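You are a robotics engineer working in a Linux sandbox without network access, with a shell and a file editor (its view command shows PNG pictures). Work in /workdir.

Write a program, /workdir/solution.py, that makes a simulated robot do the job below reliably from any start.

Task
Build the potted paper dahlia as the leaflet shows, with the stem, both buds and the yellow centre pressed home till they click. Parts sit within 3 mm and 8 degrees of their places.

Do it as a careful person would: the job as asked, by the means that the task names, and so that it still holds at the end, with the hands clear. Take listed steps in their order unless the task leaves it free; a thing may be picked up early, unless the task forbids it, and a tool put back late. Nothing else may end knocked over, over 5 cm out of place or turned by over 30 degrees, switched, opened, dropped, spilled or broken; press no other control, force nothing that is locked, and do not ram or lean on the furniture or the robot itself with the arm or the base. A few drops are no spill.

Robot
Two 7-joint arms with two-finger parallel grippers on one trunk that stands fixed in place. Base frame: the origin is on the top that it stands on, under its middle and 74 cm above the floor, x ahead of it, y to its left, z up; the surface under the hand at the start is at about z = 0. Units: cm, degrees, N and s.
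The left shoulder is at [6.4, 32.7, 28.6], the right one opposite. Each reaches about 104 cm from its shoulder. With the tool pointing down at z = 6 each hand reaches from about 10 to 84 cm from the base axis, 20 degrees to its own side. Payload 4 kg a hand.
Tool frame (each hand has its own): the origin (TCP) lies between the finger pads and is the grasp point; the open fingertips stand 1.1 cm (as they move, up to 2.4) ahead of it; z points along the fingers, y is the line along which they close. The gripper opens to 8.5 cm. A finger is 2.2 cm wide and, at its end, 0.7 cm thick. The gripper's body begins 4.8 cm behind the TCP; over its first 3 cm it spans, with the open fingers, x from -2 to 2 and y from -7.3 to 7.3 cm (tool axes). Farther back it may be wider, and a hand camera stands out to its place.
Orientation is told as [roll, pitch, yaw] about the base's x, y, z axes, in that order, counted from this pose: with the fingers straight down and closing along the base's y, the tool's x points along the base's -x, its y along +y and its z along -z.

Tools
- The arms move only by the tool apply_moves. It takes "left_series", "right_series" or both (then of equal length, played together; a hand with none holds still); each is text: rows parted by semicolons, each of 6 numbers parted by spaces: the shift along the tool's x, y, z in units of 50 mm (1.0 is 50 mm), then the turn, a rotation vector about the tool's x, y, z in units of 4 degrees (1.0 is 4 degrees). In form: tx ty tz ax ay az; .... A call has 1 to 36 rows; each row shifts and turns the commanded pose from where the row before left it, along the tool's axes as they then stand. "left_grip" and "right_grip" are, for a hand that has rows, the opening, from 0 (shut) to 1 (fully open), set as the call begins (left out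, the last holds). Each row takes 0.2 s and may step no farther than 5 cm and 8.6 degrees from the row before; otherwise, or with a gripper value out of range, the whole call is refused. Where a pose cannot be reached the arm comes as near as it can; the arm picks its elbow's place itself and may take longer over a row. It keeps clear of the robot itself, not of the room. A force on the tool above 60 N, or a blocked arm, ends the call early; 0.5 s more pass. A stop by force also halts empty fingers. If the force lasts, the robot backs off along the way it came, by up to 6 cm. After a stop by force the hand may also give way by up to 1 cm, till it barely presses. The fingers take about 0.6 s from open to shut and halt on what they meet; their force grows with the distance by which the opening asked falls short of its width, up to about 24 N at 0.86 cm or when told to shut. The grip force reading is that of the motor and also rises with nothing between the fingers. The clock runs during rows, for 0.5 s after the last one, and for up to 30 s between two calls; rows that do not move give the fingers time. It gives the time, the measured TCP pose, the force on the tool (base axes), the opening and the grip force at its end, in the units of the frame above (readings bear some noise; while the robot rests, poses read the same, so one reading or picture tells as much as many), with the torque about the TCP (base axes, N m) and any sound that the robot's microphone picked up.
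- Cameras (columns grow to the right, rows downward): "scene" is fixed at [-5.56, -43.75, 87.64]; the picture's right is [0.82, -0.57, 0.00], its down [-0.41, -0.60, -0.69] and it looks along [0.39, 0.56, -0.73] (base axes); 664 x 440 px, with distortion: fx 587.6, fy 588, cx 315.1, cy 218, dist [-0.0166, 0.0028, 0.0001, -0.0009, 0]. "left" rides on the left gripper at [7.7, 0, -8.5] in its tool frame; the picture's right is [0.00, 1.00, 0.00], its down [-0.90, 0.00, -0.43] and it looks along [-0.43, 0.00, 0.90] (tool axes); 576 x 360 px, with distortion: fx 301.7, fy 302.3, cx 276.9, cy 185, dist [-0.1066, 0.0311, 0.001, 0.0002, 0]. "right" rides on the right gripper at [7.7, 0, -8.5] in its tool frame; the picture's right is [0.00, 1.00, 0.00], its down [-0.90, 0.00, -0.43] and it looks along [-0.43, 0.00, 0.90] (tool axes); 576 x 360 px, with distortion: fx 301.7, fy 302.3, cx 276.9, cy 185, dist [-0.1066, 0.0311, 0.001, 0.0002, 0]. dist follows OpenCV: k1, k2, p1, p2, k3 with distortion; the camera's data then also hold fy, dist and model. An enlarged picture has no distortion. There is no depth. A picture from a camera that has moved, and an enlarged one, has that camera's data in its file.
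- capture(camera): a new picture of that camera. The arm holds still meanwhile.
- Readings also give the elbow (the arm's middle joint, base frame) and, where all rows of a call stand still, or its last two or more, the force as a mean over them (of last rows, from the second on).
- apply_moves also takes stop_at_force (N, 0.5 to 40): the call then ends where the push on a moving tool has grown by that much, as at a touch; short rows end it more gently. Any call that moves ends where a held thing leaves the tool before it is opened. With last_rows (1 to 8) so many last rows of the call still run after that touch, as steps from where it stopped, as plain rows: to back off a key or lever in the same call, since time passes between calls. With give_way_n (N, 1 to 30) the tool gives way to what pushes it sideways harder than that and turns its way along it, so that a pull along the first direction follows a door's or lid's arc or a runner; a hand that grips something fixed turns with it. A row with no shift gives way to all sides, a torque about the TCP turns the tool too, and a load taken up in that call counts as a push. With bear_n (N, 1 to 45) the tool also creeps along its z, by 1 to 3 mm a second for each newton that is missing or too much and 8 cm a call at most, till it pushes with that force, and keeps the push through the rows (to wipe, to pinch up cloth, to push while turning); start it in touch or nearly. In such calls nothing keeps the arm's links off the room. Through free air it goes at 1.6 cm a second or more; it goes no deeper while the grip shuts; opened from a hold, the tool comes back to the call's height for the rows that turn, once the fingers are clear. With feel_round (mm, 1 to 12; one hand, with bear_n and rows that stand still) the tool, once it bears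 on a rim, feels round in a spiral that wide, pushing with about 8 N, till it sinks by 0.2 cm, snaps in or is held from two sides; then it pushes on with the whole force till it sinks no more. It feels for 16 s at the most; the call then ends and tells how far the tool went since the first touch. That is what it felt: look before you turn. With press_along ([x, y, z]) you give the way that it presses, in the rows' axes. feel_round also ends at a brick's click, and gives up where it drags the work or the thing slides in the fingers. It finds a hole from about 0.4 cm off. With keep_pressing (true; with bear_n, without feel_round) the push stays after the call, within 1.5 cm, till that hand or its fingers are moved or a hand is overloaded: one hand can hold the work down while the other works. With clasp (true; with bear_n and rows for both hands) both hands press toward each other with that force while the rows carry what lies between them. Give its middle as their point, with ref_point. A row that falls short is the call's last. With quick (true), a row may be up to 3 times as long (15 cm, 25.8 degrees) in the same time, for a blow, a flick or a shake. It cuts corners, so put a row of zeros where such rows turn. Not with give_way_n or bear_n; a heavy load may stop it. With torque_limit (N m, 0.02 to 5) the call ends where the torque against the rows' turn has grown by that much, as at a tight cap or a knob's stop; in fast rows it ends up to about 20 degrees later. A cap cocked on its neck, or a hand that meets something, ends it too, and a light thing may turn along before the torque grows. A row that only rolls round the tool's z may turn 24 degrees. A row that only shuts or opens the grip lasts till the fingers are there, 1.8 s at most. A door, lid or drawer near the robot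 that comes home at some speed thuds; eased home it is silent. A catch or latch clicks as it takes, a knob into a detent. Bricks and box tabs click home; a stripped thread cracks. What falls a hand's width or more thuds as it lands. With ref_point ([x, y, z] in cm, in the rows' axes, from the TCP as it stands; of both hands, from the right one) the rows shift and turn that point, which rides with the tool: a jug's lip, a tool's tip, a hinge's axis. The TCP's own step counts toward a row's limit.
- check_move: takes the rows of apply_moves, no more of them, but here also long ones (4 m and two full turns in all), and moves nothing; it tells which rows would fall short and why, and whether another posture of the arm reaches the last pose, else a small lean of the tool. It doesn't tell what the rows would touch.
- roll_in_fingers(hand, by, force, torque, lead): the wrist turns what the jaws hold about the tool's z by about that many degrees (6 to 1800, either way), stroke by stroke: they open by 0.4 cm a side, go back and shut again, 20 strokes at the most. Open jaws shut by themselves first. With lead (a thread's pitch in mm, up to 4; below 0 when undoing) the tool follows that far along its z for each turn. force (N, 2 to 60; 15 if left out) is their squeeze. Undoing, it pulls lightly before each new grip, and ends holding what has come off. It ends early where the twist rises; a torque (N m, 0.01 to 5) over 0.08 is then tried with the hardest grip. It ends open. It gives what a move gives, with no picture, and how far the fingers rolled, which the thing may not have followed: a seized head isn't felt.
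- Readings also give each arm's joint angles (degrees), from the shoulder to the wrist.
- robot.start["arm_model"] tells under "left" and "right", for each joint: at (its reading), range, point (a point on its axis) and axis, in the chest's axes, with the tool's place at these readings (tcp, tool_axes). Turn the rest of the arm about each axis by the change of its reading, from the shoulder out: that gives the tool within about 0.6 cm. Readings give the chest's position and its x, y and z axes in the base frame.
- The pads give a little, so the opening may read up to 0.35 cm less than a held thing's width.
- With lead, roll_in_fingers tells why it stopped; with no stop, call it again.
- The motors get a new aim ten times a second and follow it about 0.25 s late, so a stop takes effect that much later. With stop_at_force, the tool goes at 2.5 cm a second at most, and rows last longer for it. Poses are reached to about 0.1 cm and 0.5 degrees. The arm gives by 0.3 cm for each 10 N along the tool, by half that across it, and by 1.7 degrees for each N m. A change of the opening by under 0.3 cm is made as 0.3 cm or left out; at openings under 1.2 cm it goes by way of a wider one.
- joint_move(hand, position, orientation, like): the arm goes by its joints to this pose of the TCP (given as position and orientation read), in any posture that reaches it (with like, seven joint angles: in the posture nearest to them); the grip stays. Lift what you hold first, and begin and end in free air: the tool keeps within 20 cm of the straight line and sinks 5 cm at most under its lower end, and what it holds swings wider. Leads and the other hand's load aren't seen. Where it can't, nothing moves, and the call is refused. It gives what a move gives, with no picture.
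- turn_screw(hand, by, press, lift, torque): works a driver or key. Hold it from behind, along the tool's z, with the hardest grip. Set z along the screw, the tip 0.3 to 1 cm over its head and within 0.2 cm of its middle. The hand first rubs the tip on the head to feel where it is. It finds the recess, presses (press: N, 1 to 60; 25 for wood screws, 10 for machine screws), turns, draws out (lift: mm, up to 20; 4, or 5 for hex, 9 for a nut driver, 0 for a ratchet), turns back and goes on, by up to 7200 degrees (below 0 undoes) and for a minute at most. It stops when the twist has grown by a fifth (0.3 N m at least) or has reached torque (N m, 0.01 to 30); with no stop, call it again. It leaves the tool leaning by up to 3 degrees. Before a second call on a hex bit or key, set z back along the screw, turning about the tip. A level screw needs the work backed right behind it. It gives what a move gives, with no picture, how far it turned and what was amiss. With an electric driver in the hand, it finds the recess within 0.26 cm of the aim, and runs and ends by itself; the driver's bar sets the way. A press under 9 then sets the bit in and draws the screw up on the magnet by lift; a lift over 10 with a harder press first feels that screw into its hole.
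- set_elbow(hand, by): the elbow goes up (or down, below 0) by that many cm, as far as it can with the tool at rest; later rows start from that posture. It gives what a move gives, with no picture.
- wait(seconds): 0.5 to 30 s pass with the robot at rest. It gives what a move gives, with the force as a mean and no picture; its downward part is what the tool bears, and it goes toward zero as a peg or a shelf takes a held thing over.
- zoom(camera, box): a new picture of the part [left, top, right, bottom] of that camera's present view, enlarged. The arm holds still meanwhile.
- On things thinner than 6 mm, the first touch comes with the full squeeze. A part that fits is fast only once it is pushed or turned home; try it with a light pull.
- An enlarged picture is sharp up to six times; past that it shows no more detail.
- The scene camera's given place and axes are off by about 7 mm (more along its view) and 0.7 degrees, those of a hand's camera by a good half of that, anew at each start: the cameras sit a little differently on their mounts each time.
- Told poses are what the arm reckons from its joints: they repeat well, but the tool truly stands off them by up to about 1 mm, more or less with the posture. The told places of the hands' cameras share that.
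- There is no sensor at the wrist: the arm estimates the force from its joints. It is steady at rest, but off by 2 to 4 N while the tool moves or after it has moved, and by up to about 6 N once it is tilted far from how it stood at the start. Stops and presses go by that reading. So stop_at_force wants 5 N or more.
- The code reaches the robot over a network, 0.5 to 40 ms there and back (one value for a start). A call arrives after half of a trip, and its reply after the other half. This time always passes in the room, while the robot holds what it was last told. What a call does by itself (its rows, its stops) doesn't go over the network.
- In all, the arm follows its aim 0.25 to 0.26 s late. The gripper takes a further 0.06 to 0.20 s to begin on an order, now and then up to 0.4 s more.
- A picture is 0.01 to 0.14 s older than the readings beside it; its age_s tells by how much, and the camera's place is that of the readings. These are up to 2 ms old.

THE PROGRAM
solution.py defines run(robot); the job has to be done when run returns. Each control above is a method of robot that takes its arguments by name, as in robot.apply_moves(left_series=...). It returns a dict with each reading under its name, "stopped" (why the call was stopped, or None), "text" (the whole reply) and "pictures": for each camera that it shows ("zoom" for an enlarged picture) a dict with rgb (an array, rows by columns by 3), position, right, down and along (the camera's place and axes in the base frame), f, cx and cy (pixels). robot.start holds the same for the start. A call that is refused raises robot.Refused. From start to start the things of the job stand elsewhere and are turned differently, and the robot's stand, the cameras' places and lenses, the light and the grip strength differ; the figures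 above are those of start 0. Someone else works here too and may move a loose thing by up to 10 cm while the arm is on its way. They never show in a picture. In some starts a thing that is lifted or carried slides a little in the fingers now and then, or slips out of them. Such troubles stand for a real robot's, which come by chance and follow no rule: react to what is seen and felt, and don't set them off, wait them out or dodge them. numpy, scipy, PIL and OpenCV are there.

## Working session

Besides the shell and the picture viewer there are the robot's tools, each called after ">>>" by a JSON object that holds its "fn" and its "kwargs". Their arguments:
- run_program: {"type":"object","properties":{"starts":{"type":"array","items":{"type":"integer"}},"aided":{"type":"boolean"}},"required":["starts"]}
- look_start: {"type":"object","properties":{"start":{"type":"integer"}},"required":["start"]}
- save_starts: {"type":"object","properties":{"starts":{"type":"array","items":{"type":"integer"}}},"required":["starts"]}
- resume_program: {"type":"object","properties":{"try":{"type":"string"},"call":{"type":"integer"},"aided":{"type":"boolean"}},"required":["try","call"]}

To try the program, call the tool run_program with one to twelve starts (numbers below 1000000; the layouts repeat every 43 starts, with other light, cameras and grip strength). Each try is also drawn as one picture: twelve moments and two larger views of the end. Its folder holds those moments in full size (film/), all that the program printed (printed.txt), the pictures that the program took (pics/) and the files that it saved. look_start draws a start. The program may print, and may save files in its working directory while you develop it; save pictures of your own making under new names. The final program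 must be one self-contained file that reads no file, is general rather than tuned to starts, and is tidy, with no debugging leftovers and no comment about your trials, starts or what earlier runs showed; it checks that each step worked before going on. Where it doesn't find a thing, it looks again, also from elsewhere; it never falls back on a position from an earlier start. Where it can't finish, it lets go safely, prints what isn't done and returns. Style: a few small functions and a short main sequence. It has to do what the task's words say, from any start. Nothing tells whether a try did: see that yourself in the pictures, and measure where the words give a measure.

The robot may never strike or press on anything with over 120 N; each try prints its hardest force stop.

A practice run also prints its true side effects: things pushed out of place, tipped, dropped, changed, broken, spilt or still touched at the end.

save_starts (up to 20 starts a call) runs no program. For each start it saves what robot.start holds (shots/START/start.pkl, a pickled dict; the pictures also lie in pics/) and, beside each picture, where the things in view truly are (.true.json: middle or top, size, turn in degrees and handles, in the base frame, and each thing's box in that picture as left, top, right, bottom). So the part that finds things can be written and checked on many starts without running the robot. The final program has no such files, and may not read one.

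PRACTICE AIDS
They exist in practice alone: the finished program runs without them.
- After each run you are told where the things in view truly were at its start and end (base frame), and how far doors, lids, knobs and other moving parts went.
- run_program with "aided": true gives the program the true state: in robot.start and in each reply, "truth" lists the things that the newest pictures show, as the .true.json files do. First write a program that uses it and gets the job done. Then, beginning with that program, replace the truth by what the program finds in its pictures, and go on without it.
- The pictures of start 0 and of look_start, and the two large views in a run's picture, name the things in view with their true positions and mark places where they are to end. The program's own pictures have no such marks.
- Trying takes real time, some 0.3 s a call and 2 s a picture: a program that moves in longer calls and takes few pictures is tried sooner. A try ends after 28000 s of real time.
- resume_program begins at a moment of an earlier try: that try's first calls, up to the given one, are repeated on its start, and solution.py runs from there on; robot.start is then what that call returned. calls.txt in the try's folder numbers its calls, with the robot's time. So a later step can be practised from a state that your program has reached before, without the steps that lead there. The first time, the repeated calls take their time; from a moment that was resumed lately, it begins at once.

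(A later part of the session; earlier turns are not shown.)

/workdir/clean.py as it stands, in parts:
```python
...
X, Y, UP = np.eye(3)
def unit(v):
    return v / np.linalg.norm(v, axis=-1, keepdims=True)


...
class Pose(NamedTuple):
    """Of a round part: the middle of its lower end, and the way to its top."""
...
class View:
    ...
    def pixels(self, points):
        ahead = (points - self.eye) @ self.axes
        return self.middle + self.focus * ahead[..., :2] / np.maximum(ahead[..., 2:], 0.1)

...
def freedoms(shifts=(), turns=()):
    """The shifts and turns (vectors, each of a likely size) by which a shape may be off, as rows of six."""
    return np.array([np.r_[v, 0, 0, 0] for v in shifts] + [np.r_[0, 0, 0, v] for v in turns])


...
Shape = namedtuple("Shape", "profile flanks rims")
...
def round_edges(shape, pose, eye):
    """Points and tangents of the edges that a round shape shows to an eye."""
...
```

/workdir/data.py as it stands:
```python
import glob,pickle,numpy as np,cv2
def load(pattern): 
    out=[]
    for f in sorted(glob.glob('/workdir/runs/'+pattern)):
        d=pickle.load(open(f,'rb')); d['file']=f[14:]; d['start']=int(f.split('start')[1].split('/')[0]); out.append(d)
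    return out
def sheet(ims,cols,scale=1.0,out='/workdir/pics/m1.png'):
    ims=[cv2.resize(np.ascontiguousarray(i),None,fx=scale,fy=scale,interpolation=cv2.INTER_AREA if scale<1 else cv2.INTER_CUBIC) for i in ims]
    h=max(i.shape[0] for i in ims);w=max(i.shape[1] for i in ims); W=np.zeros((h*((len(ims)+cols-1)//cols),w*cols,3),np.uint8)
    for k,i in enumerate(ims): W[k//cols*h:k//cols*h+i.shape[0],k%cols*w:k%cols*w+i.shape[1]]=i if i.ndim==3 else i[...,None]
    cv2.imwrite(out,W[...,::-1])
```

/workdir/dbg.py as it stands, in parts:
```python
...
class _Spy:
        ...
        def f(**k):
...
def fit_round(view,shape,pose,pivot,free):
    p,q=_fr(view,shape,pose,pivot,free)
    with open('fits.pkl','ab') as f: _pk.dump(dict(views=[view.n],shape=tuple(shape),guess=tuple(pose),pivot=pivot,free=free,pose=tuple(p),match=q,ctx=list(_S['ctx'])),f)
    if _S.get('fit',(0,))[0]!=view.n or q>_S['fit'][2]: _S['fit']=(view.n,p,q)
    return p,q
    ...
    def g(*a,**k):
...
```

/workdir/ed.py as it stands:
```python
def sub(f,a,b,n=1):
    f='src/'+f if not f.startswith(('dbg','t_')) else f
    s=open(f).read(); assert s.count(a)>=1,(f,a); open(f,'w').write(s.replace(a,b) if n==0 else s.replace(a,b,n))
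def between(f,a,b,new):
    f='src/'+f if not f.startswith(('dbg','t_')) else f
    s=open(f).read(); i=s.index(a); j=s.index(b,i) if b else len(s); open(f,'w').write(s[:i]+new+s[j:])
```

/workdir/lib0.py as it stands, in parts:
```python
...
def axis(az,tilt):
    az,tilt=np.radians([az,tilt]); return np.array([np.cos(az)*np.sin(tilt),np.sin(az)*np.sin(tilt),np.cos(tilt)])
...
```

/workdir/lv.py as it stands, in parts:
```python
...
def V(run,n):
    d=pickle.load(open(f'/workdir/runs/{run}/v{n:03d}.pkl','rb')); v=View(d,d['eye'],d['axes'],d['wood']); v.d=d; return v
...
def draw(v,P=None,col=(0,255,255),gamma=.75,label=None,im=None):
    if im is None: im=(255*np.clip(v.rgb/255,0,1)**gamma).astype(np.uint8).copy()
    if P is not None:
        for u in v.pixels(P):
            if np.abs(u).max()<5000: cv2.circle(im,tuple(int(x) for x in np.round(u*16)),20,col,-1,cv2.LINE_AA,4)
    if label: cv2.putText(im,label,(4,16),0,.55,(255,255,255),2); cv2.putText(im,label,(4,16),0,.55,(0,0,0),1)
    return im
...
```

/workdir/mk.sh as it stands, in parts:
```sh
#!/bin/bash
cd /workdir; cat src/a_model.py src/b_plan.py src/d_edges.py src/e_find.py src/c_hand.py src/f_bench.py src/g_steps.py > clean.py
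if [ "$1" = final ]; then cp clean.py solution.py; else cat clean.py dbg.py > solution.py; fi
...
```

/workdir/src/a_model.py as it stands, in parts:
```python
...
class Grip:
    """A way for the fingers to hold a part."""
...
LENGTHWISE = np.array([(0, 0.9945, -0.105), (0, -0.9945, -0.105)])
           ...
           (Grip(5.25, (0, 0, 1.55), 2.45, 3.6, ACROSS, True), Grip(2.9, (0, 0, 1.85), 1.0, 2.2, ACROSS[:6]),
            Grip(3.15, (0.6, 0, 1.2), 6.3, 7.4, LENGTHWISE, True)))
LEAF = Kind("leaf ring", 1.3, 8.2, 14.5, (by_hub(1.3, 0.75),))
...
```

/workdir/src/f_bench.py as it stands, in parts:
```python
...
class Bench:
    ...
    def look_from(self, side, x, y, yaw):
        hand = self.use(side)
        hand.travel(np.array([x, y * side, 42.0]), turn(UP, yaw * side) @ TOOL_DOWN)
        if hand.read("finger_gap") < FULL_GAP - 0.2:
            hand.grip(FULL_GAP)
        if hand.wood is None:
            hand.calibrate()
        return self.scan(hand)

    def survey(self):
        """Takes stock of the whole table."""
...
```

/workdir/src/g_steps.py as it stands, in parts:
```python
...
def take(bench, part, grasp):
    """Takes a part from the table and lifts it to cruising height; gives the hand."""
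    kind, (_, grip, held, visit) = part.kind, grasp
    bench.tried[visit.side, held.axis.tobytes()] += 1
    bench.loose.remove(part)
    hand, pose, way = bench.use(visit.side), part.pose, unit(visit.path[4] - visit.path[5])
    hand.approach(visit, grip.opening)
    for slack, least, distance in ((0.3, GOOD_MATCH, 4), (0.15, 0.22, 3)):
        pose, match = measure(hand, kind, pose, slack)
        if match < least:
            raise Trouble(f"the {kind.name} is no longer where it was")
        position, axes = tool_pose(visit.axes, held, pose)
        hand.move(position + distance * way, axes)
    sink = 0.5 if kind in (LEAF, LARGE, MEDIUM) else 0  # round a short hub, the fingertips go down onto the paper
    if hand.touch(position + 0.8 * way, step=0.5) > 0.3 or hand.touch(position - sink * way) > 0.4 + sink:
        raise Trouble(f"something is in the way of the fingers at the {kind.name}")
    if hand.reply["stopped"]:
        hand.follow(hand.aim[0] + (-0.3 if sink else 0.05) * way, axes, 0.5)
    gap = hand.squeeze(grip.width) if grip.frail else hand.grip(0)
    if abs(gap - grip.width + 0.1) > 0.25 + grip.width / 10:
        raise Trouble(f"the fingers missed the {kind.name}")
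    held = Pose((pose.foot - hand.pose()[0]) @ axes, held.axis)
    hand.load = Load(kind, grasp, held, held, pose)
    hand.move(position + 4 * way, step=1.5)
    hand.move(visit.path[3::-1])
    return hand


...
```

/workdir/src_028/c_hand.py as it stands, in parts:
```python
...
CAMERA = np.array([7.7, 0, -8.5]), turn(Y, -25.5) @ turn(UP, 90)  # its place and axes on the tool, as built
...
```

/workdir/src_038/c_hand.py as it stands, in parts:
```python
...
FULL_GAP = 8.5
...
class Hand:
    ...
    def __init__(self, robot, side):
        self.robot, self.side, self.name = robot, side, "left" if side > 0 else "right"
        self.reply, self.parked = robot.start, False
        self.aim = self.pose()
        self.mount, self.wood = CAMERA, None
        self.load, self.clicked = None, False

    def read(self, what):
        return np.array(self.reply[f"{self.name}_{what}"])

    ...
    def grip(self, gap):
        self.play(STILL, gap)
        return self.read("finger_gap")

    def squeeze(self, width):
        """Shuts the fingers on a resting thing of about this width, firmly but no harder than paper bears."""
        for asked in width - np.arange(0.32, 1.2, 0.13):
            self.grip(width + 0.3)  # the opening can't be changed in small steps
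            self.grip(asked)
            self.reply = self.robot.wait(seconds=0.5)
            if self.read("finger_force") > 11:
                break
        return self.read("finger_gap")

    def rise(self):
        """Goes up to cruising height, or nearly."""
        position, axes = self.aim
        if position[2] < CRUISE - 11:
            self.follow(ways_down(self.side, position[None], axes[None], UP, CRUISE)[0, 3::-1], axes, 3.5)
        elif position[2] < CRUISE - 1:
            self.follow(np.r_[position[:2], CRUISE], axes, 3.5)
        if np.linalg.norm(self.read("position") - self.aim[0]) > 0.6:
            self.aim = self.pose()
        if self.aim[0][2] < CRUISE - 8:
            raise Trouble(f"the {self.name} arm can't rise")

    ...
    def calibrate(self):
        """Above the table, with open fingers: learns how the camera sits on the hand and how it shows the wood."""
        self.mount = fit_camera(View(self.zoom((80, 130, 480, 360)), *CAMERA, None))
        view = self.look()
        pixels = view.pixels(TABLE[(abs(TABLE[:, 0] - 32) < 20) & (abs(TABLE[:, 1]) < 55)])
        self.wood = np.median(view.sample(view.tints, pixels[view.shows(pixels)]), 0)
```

>>> {"fn": "run_program", "kwargs": {"starts": [2085,2097,1048], "aided": true}}

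```text
start 2085: the program ran to its end; ended at 23 s after 18 calls; force stops 0; side effects: none; picture: runs/047_start2085/film.png
truly, at the start (base frame, cm): plaster-filled pot middle [29.8, 14.4, 3.8], turned -80.0 degrees; leaf ring middle [7.9, 48.1, 0.7], turned 97.0 degrees; large petal ring middle [20.3, -9.5, 1.3], turned -166.0 degrees; medium petal ring middle [25.9, 37.2, 1.6], turned 93.0 degrees; small petal ring middle [17.3, 20.9, 1.6], turned -138.0 degrees; dahlia stem middle [39.0, -7.6, 8.6], turned -90.0 degrees; dahlia bud middle [45.7, 14.5, 0.8], turned 104.0 degrees; dahlia bud middle [27.8, 3.3, 0.8], turned -52.0 degrees; dahlia centre middle [40.6, 8.3, 1.0], turned 99.0 degrees; ribbon reel middle [58.5, 66.5, 1.1], turned -90.0 degrees; drilled block middle [39.0, -7.6, 1.4], turned -90.0 degrees; leaflet middle [63.1, 21.9, 13.3], turned -84.0 degrees; crepe fold middle [67.0, 65.0, 1.8], turned -89.0 degrees; crepe fold middle [67.0, 65.0, 0.6], turned -94.0 degrees; ribbon reel middle [56.5, 73.5, 1.1], turned -90.0 degrees; ribbon reel middle [51.0, 79.0, 1.1], turned -90.0 degrees
truly, at the end (base frame, cm): plaster-filled pot middle [29.8, 14.4, 3.8], turned -80.0 degrees; leaf ring middle [7.9, 48.1, 0.7], turned 97.0 degrees; large petal ring middle [20.3, -9.5, 1.3], turned -166.0 degrees; medium petal ring middle [25.9, 37.2, 1.6], turned 93.0 degrees; small petal ring middle [17.3, 20.9, 1.6], turned -138.0 degrees; dahlia stem middle [39.0, -7.6, 8.6], turned -90.0 degrees; dahlia bud middle [45.7, 14.5, 0.8], turned 104.0 degrees; dahlia bud middle [27.8, 3.3, 0.8], turned -52.0 degrees; dahlia centre middle [40.6, 8.3, 1.0], turned 99.0 degrees; ribbon reel middle [58.5, 66.5, 1.1], turned -90.0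 degrees; drilled block middle [39.0, -7.6, 1.4], turned -90.0 degrees; leaflet middle [63.1, 21.9, 13.3], turned -84.0 degrees; crepe fold middle [67.0, 65.0, 1.8], turned -89.0 degrees; crepe fold middle [67.0, 65.0, 0.6], turned -94.0 degrees; ribbon reel middle [56.5, 73.5, 1.1], turned -90.0 degrees; ribbon reel middle [51.0, 79.0, 1.1], turned -90.0 degrees

start 2097: the program ran to its end; ended at 23 s after 18 calls; force stops 0; side effects: none; picture: runs/047_start2097/film.png
truly, at the start (base frame, cm): plaster-filled pot middle [13.7, 18.6, 3.8], turned -9.0 degrees; leaf ring middle [42.4, 38.4, 0.7], turned -86.0 degrees; large petal ring middle [15.1, -4.6, 1.3], turned -12.0 degrees; medium petal ring middle [30.7, 20.6, 1.6], turned 178.0 degrees; small petal ring middle [41.8, 15.6, 1.6], turned 128.0 degrees; dahlia stem middle [40.0, -14.0, 8.6], turned -77.0 degrees; dahlia bud middle [31.1, -21.7, 0.8], turned 91.0 degrees; dahlia bud middle [34.2, 0.5, 0.8], turned -79.0 degrees; dahlia centre middle [54.4, -11.9, 1.0], turned -89.0 degrees; drilled block middle [40.0, -14.0, 1.4], turned -77.0 degrees; leaflet middle [67.4, 18.8, 13.3], turned -86.0 degrees; dye tub middle [72.0, -26.5, 2.7], turned -115.0 degrees; dye tub middle [74.0, -21.0, 2.7], turned -80.0 degrees
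truly, at the end (base frame, cm): plaster-filled pot middle [13.7, 18.6, 3.8], turned -9.0 degrees; leaf ring middle [42.4, 38.4, 0.7], turned -86.0 degrees; large petal ring middle [15.1, -4.6, 1.3], turned -12.0 degrees; medium petal ring middle [30.7, 20.6, 1.6], turned 178.0 degrees; small petal ring middle [41.8, 15.6, 1.6], turned 128.0 degrees; dahlia stem middle [40.0, -14.0, 8.6], turned -77.0 degrees; dahlia bud middle [31.1, -21.7, 0.8], turned 91.0 degrees; dahlia bud middle [34.2, 0.5, 0.8], turned -79.0 degrees; dahlia centre middle [54.4, -11.9, 1.0], turned -89.0 degrees; drilled block middle [40.0, -14.0, 1.4], turned -77.0 degrees; leaflet middle [67.4, 18.8, 13.3], turned -86.0 degrees; dye tub middle [72.0, -26.5, 2.7], turned -115.0 degrees; dye tub middle [74.0, -21.0, 2.7], turned -80.0 degrees

start 1048: the program ran to its end; ended at 23 s after 18 calls; force stops 0; side effects: none; picture: runs/047_start1048/film.png
truly, at the start (base frame, cm): plaster-filled pot middle [34.3, -1.4, 3.8], turned 100.0 degrees; leaf ring middle [26.5, 34.8, 0.7], turned -99.0 degrees; large petal ring middle [14.6, -15.9, 1.3], turned 2.0 degrees; medium petal ring middle [42.1, 16.2, 1.6], turned 174.0 degrees; small petal ring middle [49.5, -9.4, 1.6], turned -172.0 degrees; dahlia stem middle [35.1, -24.3, 8.6], turned -92.0 degrees; dahlia bud middle [30.6, 12.1, 0.8], turned -119.0 degrees; dahlia bud middle [50.5, -20.6, 0.8], turned -45.0 degrees; dahlia centre middle [22.3, 6.1, 1.0], turned 21.0 degrees; leaflet middle [65.8, 7.6, 13.3], turned -92.0 degrees; drilled block middle [35.1, -24.3, 1.4], turned -92.0 degrees
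truly, at the end (base frame, cm): plaster-filled pot middle [34.3, -1.4, 3.8], turned 100.0 degrees; leaf ring middle [26.5, 34.8, 0.7], turned -99.0 degrees; large petal ring middle [14.6, -15.9, 1.3], turned 2.0 degrees; medium petal ring middle [42.1, 16.2, 1.6], turned 174.0 degrees; small petal ring middle [49.5, -9.4, 1.6], turned -172.0 degrees; dahlia stem middle [35.1, -24.3, 8.6], turned -92.0 degrees; dahlia bud middle [30.6, 12.1, 0.8], turned -119.0 degrees; dahlia bud middle [50.5, -20.6, 0.8], turned -45.0 degrees; dahlia centre middle [22.3, 6.1, 1.0], turned 21.0 degrees; leaflet middle [65.8, 7.6, 13.3], turned -92.0 degrees; drilled block middle [35.1, -24.3, 1.4], turned -92.0 degrees
```

```bash
cd /workdir && grep EXP runs/047_*/log.txt | cut -c1-160
```

```text
runs/047_start1048/log.txt:[  9   11] EXP [(0.0, 26.4), 27.1, (0.0, 26.2), 26.2, (0.0, 26.2), 25.6]
runs/047_start1048/log.txt:[ 18   23] EXP [(0.0, 26.9), 26.7, (0.0, 26.8), 26.7, (0.0, 25.6), 26.0]
runs/047_start2085/log.txt:[  9   12] EXP [(0.0, 31.7), 31.4, (0.0, 30.0), 29.1, (0.0, 30.4), 30.1]
runs/047_start2085/log.txt:[ 18   23] EXP [(0.0, 33.2), 33.4, (0.0, 30.9), 31.4, (0.0, 30.8), 30.8]
runs/047_start2097/log.txt:[  9   11] EXP [(0.0, 19.1), 19.3, (0.0, 16.7), 16.9, (0.0, 18.3), 18.4]
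runs/047_start2097/log.txt:[ 18   22] EXP [(0.0, 18.9), 18.3, (0.0, 14.7), 14.5, (0.0, 16.2), 16.4]
```

```bash
cd /workdir && cp -r src src_042 && cat > e9.py <<'EOF'
from ed import *
between('c_hand.py','    def squeeze','    def rise','''    def squeeze(self, width):
        """Shuts the fingers on a thing of about this width, firmly but no harder than paper bears."""
        self.grip(width + 0.3)
        for asked in width - 8 / self.strength - np.array([0.26, 0.59]):
            gap = self.grip(asked)
            if self.read("finger_force") > 5:
                break
        return gap

''')
sub('c_hand.py','''        """Above the table, with open fingers: learns how the camera sits on the hand and how it shows the wood."""
''','''        """Above the table: learns how hard the fingers shut, how the camera sits and how it shows the wood."""
        self.grip(0)
        self.strength = self.read("finger_force")
        self.grip(FULL_GAP)
''')
sub('c_hand.py','self.mount, self.wood = CAMERA, None','self.strength, self.mount, self.wood = None, CAMERA, None')
sub('f_bench.py','''        if hand.read("finger_gap") < FULL_GAP - 0.2:
            hand.grip(FULL_GAP)
        if hand.wood is None:
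            hand.calibrate()
''','''        if hand.wood is None:
            hand.calibrate()
        elif hand.read("finger_gap") < FULL_GAP - 0.2:
            hand.grip(FULL_GAP)
''')
sub('g_steps.py','if abs(gap - grip.width + 0.1) > 0.25 + grip.width / 10:','if abs(gap - grip.width + 0.1) > 0.25 + grip.width / 10 or hand.read("finger_force") < 5:')
sub('g_steps.py','(-0.3 if sink else 0.05)','(-0.2 if sink else 0.05)')
sub('a_model.py','Grip(3.15, (0.6, 0, 1.2), 6.3, 7.4, LENGTHWISE, True)','Grip(3.15, (0.6, 0, 1.2), 6.15, 7.4, LENGTHWISE, True)')
EOF
python3 e9.py; ./mk.sh; grep -E "measure|IN PLACE" runs/042_start2065/log.txt | sed -n '/v72\|v7[3-9]\|v8[0-9]/p' | cut -c1-110 | head; python3 - <<'EOF'
from lv import *
for n in range(73,92):
    v=V('042_start2065',n)
    if v.focus<400: print(n,v.d['hand'],v.eye.round(0),v.pixels(np.array([26.3,-6.6,20])).round(0),end='; ')
EOF
```

```text
1186 clean.py
[273  545] measure v74 left small ring 0.5 q 0.49 mid (15.33 6.72 1.60) tilt 0 az -180
[274  545] measure v75 left centre 0.5 q 0.45 mid (43.03 2.69 1.05) tilt 84 az -66
[286  586] measure v79 left medium ring 0.2 q 0.28 mid (28.78 -4.87 18.68) tilt 0 az -180
73 left [34.  0. 51.] [365. -24.]; 76 left [34. 32. 51.] [ 469. -958.]; 77 right [34. -1. 50.] [207. 116.]; 78 right [ 34. -33.  50.] [ 144. -448.]; 80 left [28.  2. 39.] [250. 186.]; 81 left [34.  0. 51.] [367. -23.]; 82 left [34. 32. 51.] [ 472. -961.]; 83 right [34. -1. 50.] [207. 115.]; 84 right [ 34. -33.  50.] [ 145. -449.]; 85 left [34. 44. 51.] [237. 367.]; 87 left [48. 16. 51.] [448. 235.]; 88 left [14. 20. 51.] [ 61. 168.]; 89 right [ 34. -43.  50.] [328. 316.]; 90 right [ 47. -16.  50.] [206. 232.]; 91 right [ 15. -20.  50.] [393. 164.]; 
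```

```bash
cd /workdir && python3 lv.py 042_start2065 77 79 80 90 041_start1036 88 90; grep -E "measure.*medium|TAKE medium" runs/031_start65/log.txt | cut -c1-150
```

```text
[ 10   19] measure v6 left medium ring 0.5 q 0.54 mid (37.58 25.01 1.60) tilt 0 az -180 ERR (0.08 -0.39 0.00) tilt 0 yaw 171.0
[200  371] measure v65 left medium ring 0.5 q 0.53 mid (37.59 24.98 1.60) tilt 0 az -180 ERR (0.09 -0.42 0.00) tilt 0 yaw 171.0
[272  514] TAKE medium ring -1 cost 0.2 width 1.8 lean -0 (37.6 25.0 3.3)
[276  545] measure v84 right medium ring 0.3 q 0.46 mid (38.00 24.99 1.59) tilt 0 az -180 ERR (0.50 -0.41 -0.01) tilt 0 yaw 171.0
[278  546] measure v85 right medium ring 0.15 q 0.41 mid (37.95 25.00 1.54) tilt 0 az -180 ERR (0.45 -0.40 -0.06) tilt 0 yaw 171.0
[289  577] measure v87 left medium ring 0.5 q 0.50 mid (34.08 8.87 1.61) tilt 0 az -180 ERR (-0.12 -0.23 0.01) tilt 0 yaw -43.0
[299  596] TAKE medium ring 1 cost 8.5 width 1.8 lean 32 (34.3 9.3 3.4)
[303  616] measure v93 left medium ring 0.3 q 0.44 mid (34.12 9.24 1.60) tilt 0 az -180 ERR (-0.08 0.14 -0.00) tilt 0 yaw -43.0
[305  617] measure v94 left medium ring 0.15 q 0.43 mid (34.11 9.20 1.57) tilt 0 az -180 ERR (-0.09 0.10 -0.03) tilt 0 yaw -43.0
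[322  652] measure v97 left medium ring 0.5 q 0.47 mid (37.33 4.04 1.61) tilt 0 az -180 ERR (-0.07 -0.26 0.01) tilt 0 yaw -62.0
[331  671] TAKE medium ring 1 cost 13.1 width 1.8 lean 24 (37.5 4.2 3.4)
[335  690] measure v103 left medium ring 0.3 q 0.41 mid (37.41 4.46 1.61) tilt 0 az -180 ERR (0.01 0.16 0.01) tilt 0 yaw -62.0
[337  691] measure v104 left medium ring 0.15 q 0.42 mid (37.37 4.44 1.60) tilt 0 az -180 ERR (-0.03 0.14 0.00) tilt 0 yaw -62.0
[358  733] measure v108 left medium ring 0.5 q 0.48 mid (37.28 3.90 1.61) tilt 0 az -180 ERR (-0.02 -0.20 0.01) tilt 0 yaw -69.0
[367  750] TAKE medium ring 1 cost 14.3 width 1.8 lean 40 (37.7 4.7 3.3)
[371  770] measure v114 left medium ring 0.3 q 0.42 mid (37.32 4.33 1.58) tilt 0 az -180 ERR (0.02 0.23 -0.02) tilt 0 yaw -69.0
[373  771] measure v115 left medium ring 0.15 q 0.39 mid (37.27 4.25 1.56) tilt 0 az -180 ERR (-0.03 0.15 -0.04) tilt 0 yaw -69.0
```

View /workdir/pics/m1.png

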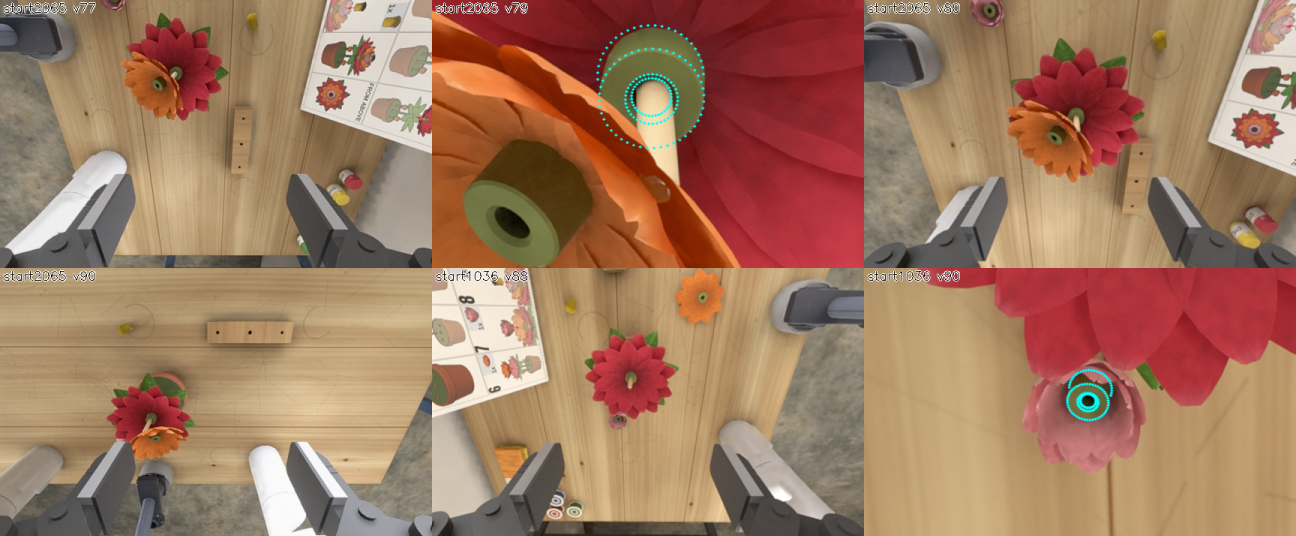

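```bash
cd /workdir && cat > t27.py <<'EOF'
from lv import *
import time
ims=[]
for rims in ([(0,.85),(0,.425),(.1,.325),(.25,.9)],[(0,.85),(0,.425),(.1,.325)],[(0,.9),(0,.425),(.1,.325)],[(0,.82),(.08,.9),(0,.425),(.1,.325),(.2,.9)]):
    S=Shape([(0.11,0.9),(1.4,0.9)],[],rims); out=[]
    for n in (89,95,103,112,129):
        v=V('041_start1036',n); g=Pose(np.array([21.1,-1.6,3.2]),-UP); s=unit(g.foot-v.eye)
        p,q=max((fit_round(v,S,g,g.foot,freedoms([.4*X,.4*Y,.6*s],[5*X,5*Y])) for _ in range(3)),key=lambda f:f[1])
        out.append(f'{p.foot.round(2)} {np.degrees(np.arccos(-p.axis[2])):.0f} q{q:.2f}')
        if len(ims)<3 and n in(89,95,129): ims.append(draw(v,round_edges(S,p,v.eye)[0]))
    print(' | '.join(out))
sheet(ims,3,.75)
EOF
python3 t27.py; grep -hE "measure.* (leaf|large|medium|small) ring 0.5" runs/0{38,41,42}_*/log.txt | awk '{for(i=1;i<=NF;i++) if($i=="q"){print $(i-3), $(i+1)}}' | sort | awk '{a[$1]=a[$1]" "$2; n[$1]++} END{for(k in a) print k, n[k], substr(a[k],1,110), "...", substr(a[k],length(a[k])-10)}'
```

```text
[21.37 -2.01  3.93] 7 q0.52 | [21.3  -1.79  3.28] 3 q0.42 | [21.09 -1.77  3.37] 3 q0.44 | [21.02 -1.7   3.47] 8 q0.45 | [21.04 -1.63  3.4 ] 4 q0.42
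[21.57 -1.97  4.64] 6 q0.51 | [21.53 -1.96  3.98] 2 q0.45 | [20.88 -1.83  4.1 ] 1 q0.47 | [20.86 -1.66  4.11] 2 q0.49 | [20.78 -1.49  3.87] 4 q0.47
[21.22 -2.04  3.32] 3 q0.54 | [21.3  -1.8   3.25] 0 q0.45 | [21.12 -1.76  3.18] 3 q0.51 | [21.08 -1.71  3.18] 3 q0.51 | [21.12 -1.66  3.19] 1 q0.40
[21.3  -2.02  3.7 ] 3 q0.52 | [21.33 -1.82  3.36] 6 q0.45 | [21.09 -1.77  3.31] 5 q0.48 | [21.07 -1.71  3.28] 5 q0.47 | [21.07 -1.64  3.31] 6 q0.42
small 80  0.09 0.10 0.10 0.10 0.10 0.11 0.12 0.13 0.15 0.17 0.19 0.20 0.21 0.24 0.24 0.25 0.29 0.29 0.37 0.42 0.42 0.43 ... 9 0.50 0.51
large 45  0.08 0.42 0.45 0.45 0.46 0.46 0.47 0.47 0.48 0.48 0.48 0.49 0.49 0.49 0.49 0.49 0.49 0.49 0.49 0.49 0.49 0.50 ... 3 0.53 0.55
medium 58  0.11 0.12 0.12 0.15 0.15 0.17 0.17 0.17 0.33 0.33 0.33 0.33 0.34 0.46 0.47 0.48 0.48 0.49 0.49 0.49 0.50 0.51 ... 6 0.56 0.56
leaf 40  0.46 0.47 0.48 0.48 0.48 0.48 0.49 0.49 0.49 0.49 0.51 0.51 0.51 0.51 0.51 0.52 0.52 0.52 0.52 0.52 0.52 0.52 ... 6 0.57 0.58
```

View /workdir/pics/m1.png

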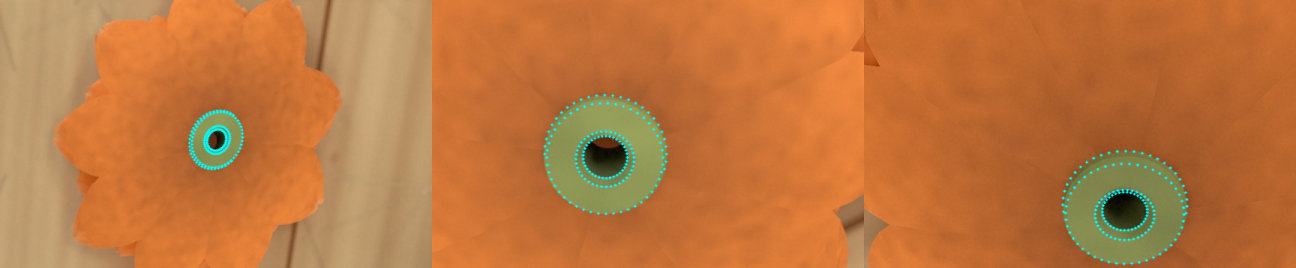

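```bash
cd /workdir && ls && wc -l src/*.py && cat mk.sh && cat src/a_model.py src/b_plan.py
```

```text
clean.py
data.py
dbg.py
e1.py
e2.py
e3.py
e4.py
e5.py
e6.py
e7.py
e8.py
e9.py
ed.py
ex.py
last.sh
lib0.py
lv.py
mk.sh
mont.py
o.txt
o1.txt
o2.txt
pics
pr.sh
runs
shots
slides.py
sm_views.pkl
sm_zoom.pkl
solution.py
sq.sh
src
src_027
src_028
src_038
src_042
start0
t1.py
t10.py
t11.py
t12.py
t13.py
t14.py
t15.py
t16.py
t17.py
t18.py
t19.py
t2.py
t20.py
t21.py
t22.py
t23.py
t24.py
t25.py
t26.py
t27.py
t3.py
t4.py
t5.py
t6.py
t7.py
t8.py
t9.py
t_cal.py
t_col.py
t_find.py
t_lf.py
t_near.py
t_near2.py
t_near3.py
t_off.py
t_plan.py
t_plan2.py
t_room.py
t_shape.py
t_sock.py
t_st.py
t_sv.py
tool_layouts.py
tr.py
tv.py
x1.py
x2.py
x3.py
x4.py
x5.py
x6.py
x7.py
x8.py
  125 src/a_model.py
  178 src/b_plan.py
  162 src/c_hand.py
  194 src/d_edges.py
   95 src/e_find.py
  129 src/f_bench.py
  303 src/g_steps.py
 1186 total
#!/bin/bash
cd /workdir; cat src/a_model.py src/b_plan.py src/d_edges.py src/e_find.py src/c_hand.py src/f_bench.py src/g_steps.py > clean.py
if [ "$1" = final ]; then cp clean.py solution.py; else cat clean.py dbg.py > solution.py; fi
python3 -c "import solution" && (python3 -m pyflakes clean.py 2>/dev/null; wc -l clean.py)
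"""Builds the potted paper dahlia: stem, two buds, four rings and the centre, in the leaflet's order.

Lengths are in cm, angles in degrees, forces in N; places are in the robot's base frame.
"""
from collections import Counter, namedtuple
from dataclasses import dataclass
from typing import NamedTuple

import cv2
import numpy as np
from scipy.optimize import least_squares
from scipy.spatial.transform import Rotation

X, Y, UP = np.eye(3)


def unit(v):
    return v / np.linalg.norm(v, axis=-1, keepdims=True)


def turn(axis, degrees):
    """Rotation matrices about one axis."""
    angles = np.radians(np.asarray(degrees, float))
    return Rotation.from_rotvec(angles.reshape(-1, 1) * axis).as_matrix().reshape(angles.shape + (3, 3))


def swing(a, b):
    """The shortest rotation that takes direction a to direction b."""
    normal = np.cross(a, b)
    size = np.linalg.norm(normal)
    return turn(normal / max(size, 1e-9), np.degrees(np.arctan2(size, a @ b)))


def frame(first, hint):
    """Axes of which the first is given and the second is as near to the hint as can be."""
    third = unit(np.cross(first, hint))
    return np.c_[first, np.cross(third, first), third]


# ---------------------------------------------------------------- the parts

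class Trouble(Exception):
    """A step did not work out."""


class Pose(NamedTuple):
    """Of a round part: the middle of its lower end, and the way to its top."""
    foot: np.ndarray
    axis: np.ndarray

    def at(self, heights):
        return self.foot + np.multiply.outer(heights, self.axis)

    def lies(self):
        return abs(self.axis[2]) < 0.6


@dataclass(eq=False)
class Grip:
    """A way for the fingers to hold a part."""
    hold: float         # this point of its axis ...
    at: np.ndarray      # ... goes to this point of the tool: one for all of the axes, or one for each
    width: float
    opening: float
    axes: np.ndarray    # the directions that its axis may have in the tool, the best first
    frail: bool = False

    def poses(self):
        """The poses that the part may have in the tool."""
        return [Pose(foot, axis) for foot, axis in zip(self.at - self.hold * self.axes, self.axes)]

    def release(self):
        return max(self.width + 0.6, 2.4)


@dataclass(eq=False)
class Kind:
    """A kind of part: its size, the height of its foot when home, and the grips to build it in or just to move it."""
    name: str
    length: float
    radius: float
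    seat: float
    grips: tuple = ()
    spare_grips: tuple = ()


def leaning(*degrees):
    return turn(Y, degrees) @ -UP


def by_hub(top, depth):
    """The fingertips reach so deep over the top of a ring's hub; when they lean, their lower corners do."""
    leans = np.array([0, -16, 16, -24, -32, -40])  # leaning far the other way, the camera would not see over the petals
    tips = np.outer(np.sign(leans), 0.85 * X) + (0, 0, 2.37)
    return Grip(top, tips + depth * leaning(*leans), 1.8, 2.35, leaning(*leans))


def by_head(*leans):
    """The pads take the head of a lying bud, the nearer to their lower corners the more they lean over the table."""
    at = np.outer(np.array(leans) - 79 * np.sign(leans), X / 100) + (0, 0, 1.55)
    return Grip(5.25, at, 2.45, 3.6, leaning(*leans), True)


ACROSS = leaning(-79, 79, -65, 65, -95, 95, -55, 55, -110, 110, -45, 45, -125, 125)
LENGTHWISE = np.array([(0, 0.9945, -0.105), (0, -0.9945, -0.105)])
POT = Kind("pot", 7.5, 5.65, 0)
STEM = Kind("stem", 15.8, 0.9, 5.4, (Grip(12.3, (0, 0, 0), 0.6, 4.0, leaning(0, 8, -8, 16, -16)),
                                     Grip(6.0, (-0.4, 0, 1.85), 1.0, 3.0, leaning(50, 40, 60))),
            (Grip(6.0, (0, 0, 1.75), 1.0, 3.0, ACROSS),))
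BUD = Kind("bud", 6.3, 1.25, 5.7, (by_head(-68, -76, -60, 50, 40, 32, 24, 60),),
           (Grip(5.25, (0, 0, 1.55), 2.45, 3.6, ACROSS, True), Grip(2.9, (0, 0, 1.85), 1.0, 2.2, ACROSS[:6]),
            Grip(3.15, (0.6, 0, 1.2), 6.15, 7.4, LENGTHWISE, True)))
LEAF = Kind("leaf ring", 1.3, 8.2, 14.5, (by_hub(1.3, 0.75),))
LARGE = Kind("large ring", 2.7, 7.4, 15.8, (by_hub(1.4, 0.62),))
MEDIUM = Kind("medium ring", 3.2, 5.3, 17.2, (by_hub(1.4, 0.5),))
SMALL = Kind("small ring", 3.2, 2.6, 18.6,
             (Grip(1.4, (0, 0, 1.9), 4.95, 6.2, leaning(0, -8, 8, -16, -24, -32, -40), True),))
CENTRE = Kind("centre", 2.8, 1.1, 20.0, (Grip(2.2, (-0.5, 0, 1.75), 2.2, 3.4, leaning(-70, -78, -62)),),
              (Grip(1.8, (0, 0, 1.75), 2.2, 3.4, ACROSS), Grip(1.4, (0.3, 0, 1.6), 2.8, 4.0, LENGTHWISE)))
ORDER = STEM, BUD, BUD, LEAF, LARGE, MEDIUM, SMALL, CENTRE
RINGS = LEAF, LARGE, MEDIUM, SMALL
SOCKET_PITCH = 3.0
DOWEL_TOP = STEM.seat + STEM.length


# ---------------------------------------------------------------- choosing a hand and a posture

UPPER_ARM, FOREARM, WRIST = 42.08, 31.44, 30.95
JOINT_LOW = np.array([-175, -126, -175, 8, -175, 5, -175])
JOINT_HIGH = np.array([175, 126, 175, 145, 175, 117, 175])
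SWIVELS = np.arange(-45.0, 46, 15)
CRUISE = 39.0  # height of the tool on long ways
PARK = np.array([22.0, 58.0, 40.0])
CAMERA = np.array([7.7, 0, -8.5]), turn(Y, -25.5) @ turn(UP, 90)  # its place and axes on the tool, as built
# Balls (x, y, z, radius) that cover the gripper's body, its camera and the wrist, in the tool's axes.
HAND_BALLS = np.array([[0, 0, -6.6, 2.2], [0, 4.6, -6, 2.2], [0, -4.6, -6, 2.2], [0, 0, -11, 4.2],
                       [7.2, 0, -10, 2.8], [5.3, 3, -14.5, 2.8], [5.3, -3, -14.5, 2.8], [-3.5, 0, -10, 2.7],
                       [0, 0, -16, 4.6], [0, 0, -21, 4.6], [0, 0, -26, 4.8], [0, 0, -31, 5.2]])
# Obstacles are posts, that is upright cylinders (x, y, radius, bottom, top). These are the mast and the pedestals.
ROBOT_POSTS = [(0, 0, 4.5, 0, 12), (-7, 0, 5, 0, 70), (6, 33, 4.8, 0, 35), (6, -33, 4.8, 0, 35)]
TABLE_POST = (0, 0, 500, -50, 0)
Visit = namedtuple("Visit", "cost side path axes joints")  # the path runs from cruising height down to the pose
Grasp = namedtuple("Grasp", "cost grip held visit")        # held is the part's pose in the tool's axes


def by_cost(plan):
    return plan.cost


def shoulder(side):
    return np.array([6.0, 33.0 * side, 28.58])


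def arm_postures(side, position, axes, swivel):
    """Joint angles for poses of the tool and a swivel of the elbow, and the elbow's place."""
    w = position - WRIST * axes[..., 2] - shoulder(side)
    bend = np.arccos(np.clip(((w ** 2).sum(-1) - UPPER_ARM ** 2 - FOREARM ** 2) / (2 * UPPER_ARM * FOREARM), -1, 1))
    roll = np.radians(swivel) * side + 0 * bend
    out, on = FOREARM * np.sin(bend), UPPER_ARM + FOREARM * np.cos(bend)
    reach = np.sqrt(np.maximum(w[..., 0] ** 2 + w[..., 1] ** 2 - (out * np.sin(roll)) ** 2, 0))
    pitch = np.degrees(np.arctan2(reach, w[..., 2]) - np.arctan2(out * np.cos(roll), on))
    yaw = np.degrees(np.arctan2(w[..., 1], w[..., 0]) - np.arctan2(out * np.sin(roll), reach))
    roll, bend = np.degrees(roll), np.where(reach > 10, np.degrees(bend), 0)
    upper = turn(UP, yaw) @ turn(Y, pitch)
    m = np.swapaxes(upper @ turn(UP, roll) @ turn(Y, bend), -1, -2) @ axes @ np.diag([-1.0, -1.0, 1.0])
    wrist = np.degrees([side * np.arctan2(m[..., 1, 2], m[..., 0, 2]), np.arccos(np.clip(m[..., 2, 2], -1, 1)),
                        side * np.arctan2(m[..., 2, 1], -m[..., 2, 0])])
    return np.stack([-side * yaw, pitch, side * roll, bend, *wrist], -1), shoulder(side) + UPPER_ARM * upper[..., 2]


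def tool_at(side, joints):
    """The pose of the tool at these joint angles."""
    yaw, pitch, roll, bend, *wrist = joints * (-side, 1, side, 1, side, 1, side)
    upper = turn(UP, yaw) @ turn(Y, pitch)
    fore = upper @ turn(UP, roll) @ turn(Y, bend)
    axes = fore @ turn(UP, wrist[0]) @ turn(Y, wrist[1]) @ turn(UP, wrist[2] + 180)
    return shoulder(side) + UPPER_ARM * upper[:, 2] + FOREARM * fore[:, 2] + WRIST * axes[:, 2], axes


def fingertip(gap):
    """How far the fingertips stand ahead of the tool's origin."""
    return np.sqrt(5.715 ** 2 - (gap / 2 - 0.5) ** 2) - 3.33


def finger_balls(gap):
    """Balls that cover both fingers at this opening, and the space between them."""
    one = np.array([[0.7, 0.35, -0.4, 0.4], [-0.7, 0.35, -0.4, 0.4], [0, 0.6, -2.0, 0.9], [0, 1.2, -3.7, 1.3],
                    [0, 2.0, -5.5, 1.8]]) + [0, gap / 2, fingertip(gap), 0]
    return np.r_[one, one * [1, -1, 1, 1], one[2:4] * [1, 0, 1, 1]]


def load_balls(kind, held):
    """Balls that cover a held part and the camera's line of sight to its foot."""
    if kind in RINGS:
        rim = turn(held.axis, np.arange(0, 360, 30)) @ unit(np.cross(held.axis, X))
        return np.c_[held.at(1) + rim * (kind.radius - 1), np.full(12, 0.7)]
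    centres = np.r_[held.at(np.linspace(0.5, kind.length - 1, 4)), np.linspace(held.foot, CAMERA[0], 9)[1:-2]]
    return np.c_[centres, np.full(10, 0.7)]


def clearance(centres, radii, posts):
    """The free room round each ball."""
    x, y, radius, bottom, top = np.array(posts, np.float32).T
    centres = centres.astype(np.float32)[..., None]
    across = np.hypot(centres[..., 0, :] - x, centres[..., 1, :] - y) - radius
    along = np.maximum(bottom - centres[..., 2, :], centres[..., 2, :] - top)
    outside = np.hypot(np.maximum(across, 0), np.maximum(along, 0))
    return (outside + np.minimum(np.maximum(across, along), 0)).min(-1) - radii


def ways_down(side, position, axes, way, height):
    """Paths from cruising height down to poses of the tool: along `way`, but kept within easy reach higher up."""
    low = position[:, 2:]
    rises = np.linspace(np.maximum(height - low, 11), 10 + 0 * low, 4)
    upper = position + way / way[..., 2:] * rises
    wrist = upper - WRIST * axes[..., 2] - shoulder(side)
    reach, rise = np.linalg.norm(wrist[..., :2], axis=-1, keepdims=True), np.minimum(wrist[..., 2:], 55)
    farthest = np.sqrt(69.0 ** 2 - rise ** 2) - np.maximum(rise - 38, 0)
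    easy = np.clip(reach, np.linspace(27, 0, 4)[:, None, None], farthest)
    upper[:3] += (wrist * [1, 1, 0] * (easy / reach - 1))[:3]
    return np.stack([*upper, position + 4 * way, position], 1)


def best_visit(side, paths, axes, gap, posts, load):
    """The path that keeps the joints farthest from their limits and the hand farthest from the obstacles."""
    joints, elbow = arm_postures(side, paths[:, None], axes[:, None, None], SWIVELS[:, None])
    margin = np.minimum(joints - JOINT_LOW, JOINT_HIGH - joints).min((-1, -2))
    twist = np.abs(np.diff(joints, axis=-2)).max((-1, -2))

    def placed(balls, places=paths):
        return places[:, :, None] + np.einsum("nij,kj->nki", axes, balls[:, :3])[:, None], balls[:, 3]

    robot = ROBOT_POSTS + [(6, -33 * side, 6.5, 28, 75), (PARK[0], -PARK[1] * side, 11, 35, 80)]  # with the other arm
    posts = [TABLE_POST] + robot + posts
    centres, radii = placed(HAND_BALLS)
    upper_arm = shoulder(side) + (elbow - shoulder(side))[..., None, :] * np.linspace(0.15, 0.75, 4)[:, None]
    wrist = centres[:, None, :, -1]
    room = np.linalg.norm(centres[:, None, :, 3:, None] - upper_arm[..., None, :, :], axis=-1) - radii[3:, None] - 5
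    room = np.minimum(room.min((-1, -2, -3)), clearance(centres, radii, posts).min((-1, -2))[:, None])
    room = np.minimum(room, clearance(np.linspace(elbow, wrist, 4)[:-1], 5, robot).min((0, -1)))
    swept = np.concatenate([*np.linspace(paths[:, :-2], paths[:, 1:-1], 3, endpoint=False), paths[:, -2:]], 1)
    tight = np.minimum(clearance(*placed(finger_balls(gap), swept), posts).min((-1, -2)),
                       clearance(*placed(load, swept[:, :-1]), posts).min((-1, -2)) / 2)
    cost = (np.maximum(22 - margin, 0) ** 2 / 60 + np.abs(SWIVELS) / 30 + np.maximum(twist - 30, 0) / 5
            + np.maximum(3 - room, 0) ** 2 + 20 * np.maximum(0.3 - tight, 0)[:, None]
            + np.maximum(-wrist[..., 0].min(-1) - 3, 0) ** 2 / 12)
    cost[(margin < 3) | (room < 0.3) | (tight < -0.1)[:, None]] = np.inf
    i, j = np.unravel_index(cost.argmin(), cost.shape)
    return Visit(cost[i, j], side, paths[i], axes[i], joints[i, j, 0])


def plan_visit(side, kind, gap, held, pose, posts):
    """The best way, of all round the part's axis, for one hand to have a part, held so, at a pose."""
    if pose.lies():
        axes = turn(pose.axis, [0, -10, 10] * 2) @ frame(pose.axis, -UP) @ frame(held.axis, UP + X / 99).T
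        ways = np.r_[unit(0.2 * UP - axes[:3, :, 2]), [UP] * 3]
    else:
        axes = turn(pose.axis, np.arange(0, 360, 15)) @ frame(pose.axis, X) @ frame(held.axis, Y).T
        ways = np.tile(pose.axis, (len(axes), 1))
        if kind in RINGS and pose.foot[2] < 1 and held.axis[0]:  # aslant, a ring comes out from under the flower
            axes, ways = np.r_[axes, axes], np.r_[ways, -axes[:, :, 2]]
    paths = ways_down(side, pose.foot - axes @ held.foot, axes, ways, CRUISE + 6 * (kind is STEM))
    return best_visit(side, paths, axes, gap, posts, load_balls(kind, held))


def plan_grasps(kind, grips, pose, posts):
    """Every way to take a part with one of these grips."""
    for side in (1, -1):
        for grip in grips:
            for rank, held in enumerate(grip.poses(), 4 * grips.index(grip)):
                visit = plan_visit(side, kind, grip.opening, held, pose, posts)
                if np.isfinite(visit.cost):
                    yield Grasp(visit.cost + 1.2 * rank, grip, held, visit)


def plan_transfer(kind, grasps, goals, posts):
    """The best of these grasps for bringing the part to one of the goals with the same hand, at the whole cost."""
    best = Grasp(np.inf, None, None, None)
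    for grasp in sorted(grasps, key=by_cost):
        if grasp.cost < best.cost:
            side, gap = grasp.visit.side, grasp.grip.release()
            visits = [plan_visit(side, kind, gap, grasp.held, goal, posts) for goal in goals]
            best = min(best, grasp._replace(cost=grasp.cost + min(visits, key=by_cost).cost), key=by_cost)
    return best


def part_posts(kind, pose):
    if pose.lies():
        return [(x, y, kind.radius, 0, z + kind.radius) for x, y, z in pose.at(np.arange(0.8, kind.length, 1.3))]
    return [(*pose.foot[:2], kind.radius, *sorted(pose.at([0, kind.length])[:, 2]))]


def block_posts(centre, along):
    return [(*(centre + s * along + t * np.cross(UP, along))[:2], 1.1, 0, 2.8)
            for s in np.linspace(-8.2, 8.2, 14) for t in (-1.15, 1.15)]


def leaflet_posts(middle, back):
    """The leaflet stands on an edge with this middle and leans back."""
    return [(*(middle + s * np.cross(UP, back) + depth * back)[:2], 1.8, 0, min(2 * depth - 1, 26.5))
            for depth in (1.8, 4, 6.5, 9, 11.5, 14) for s in np.linspace(-19.8, 19.8, 15)]
```

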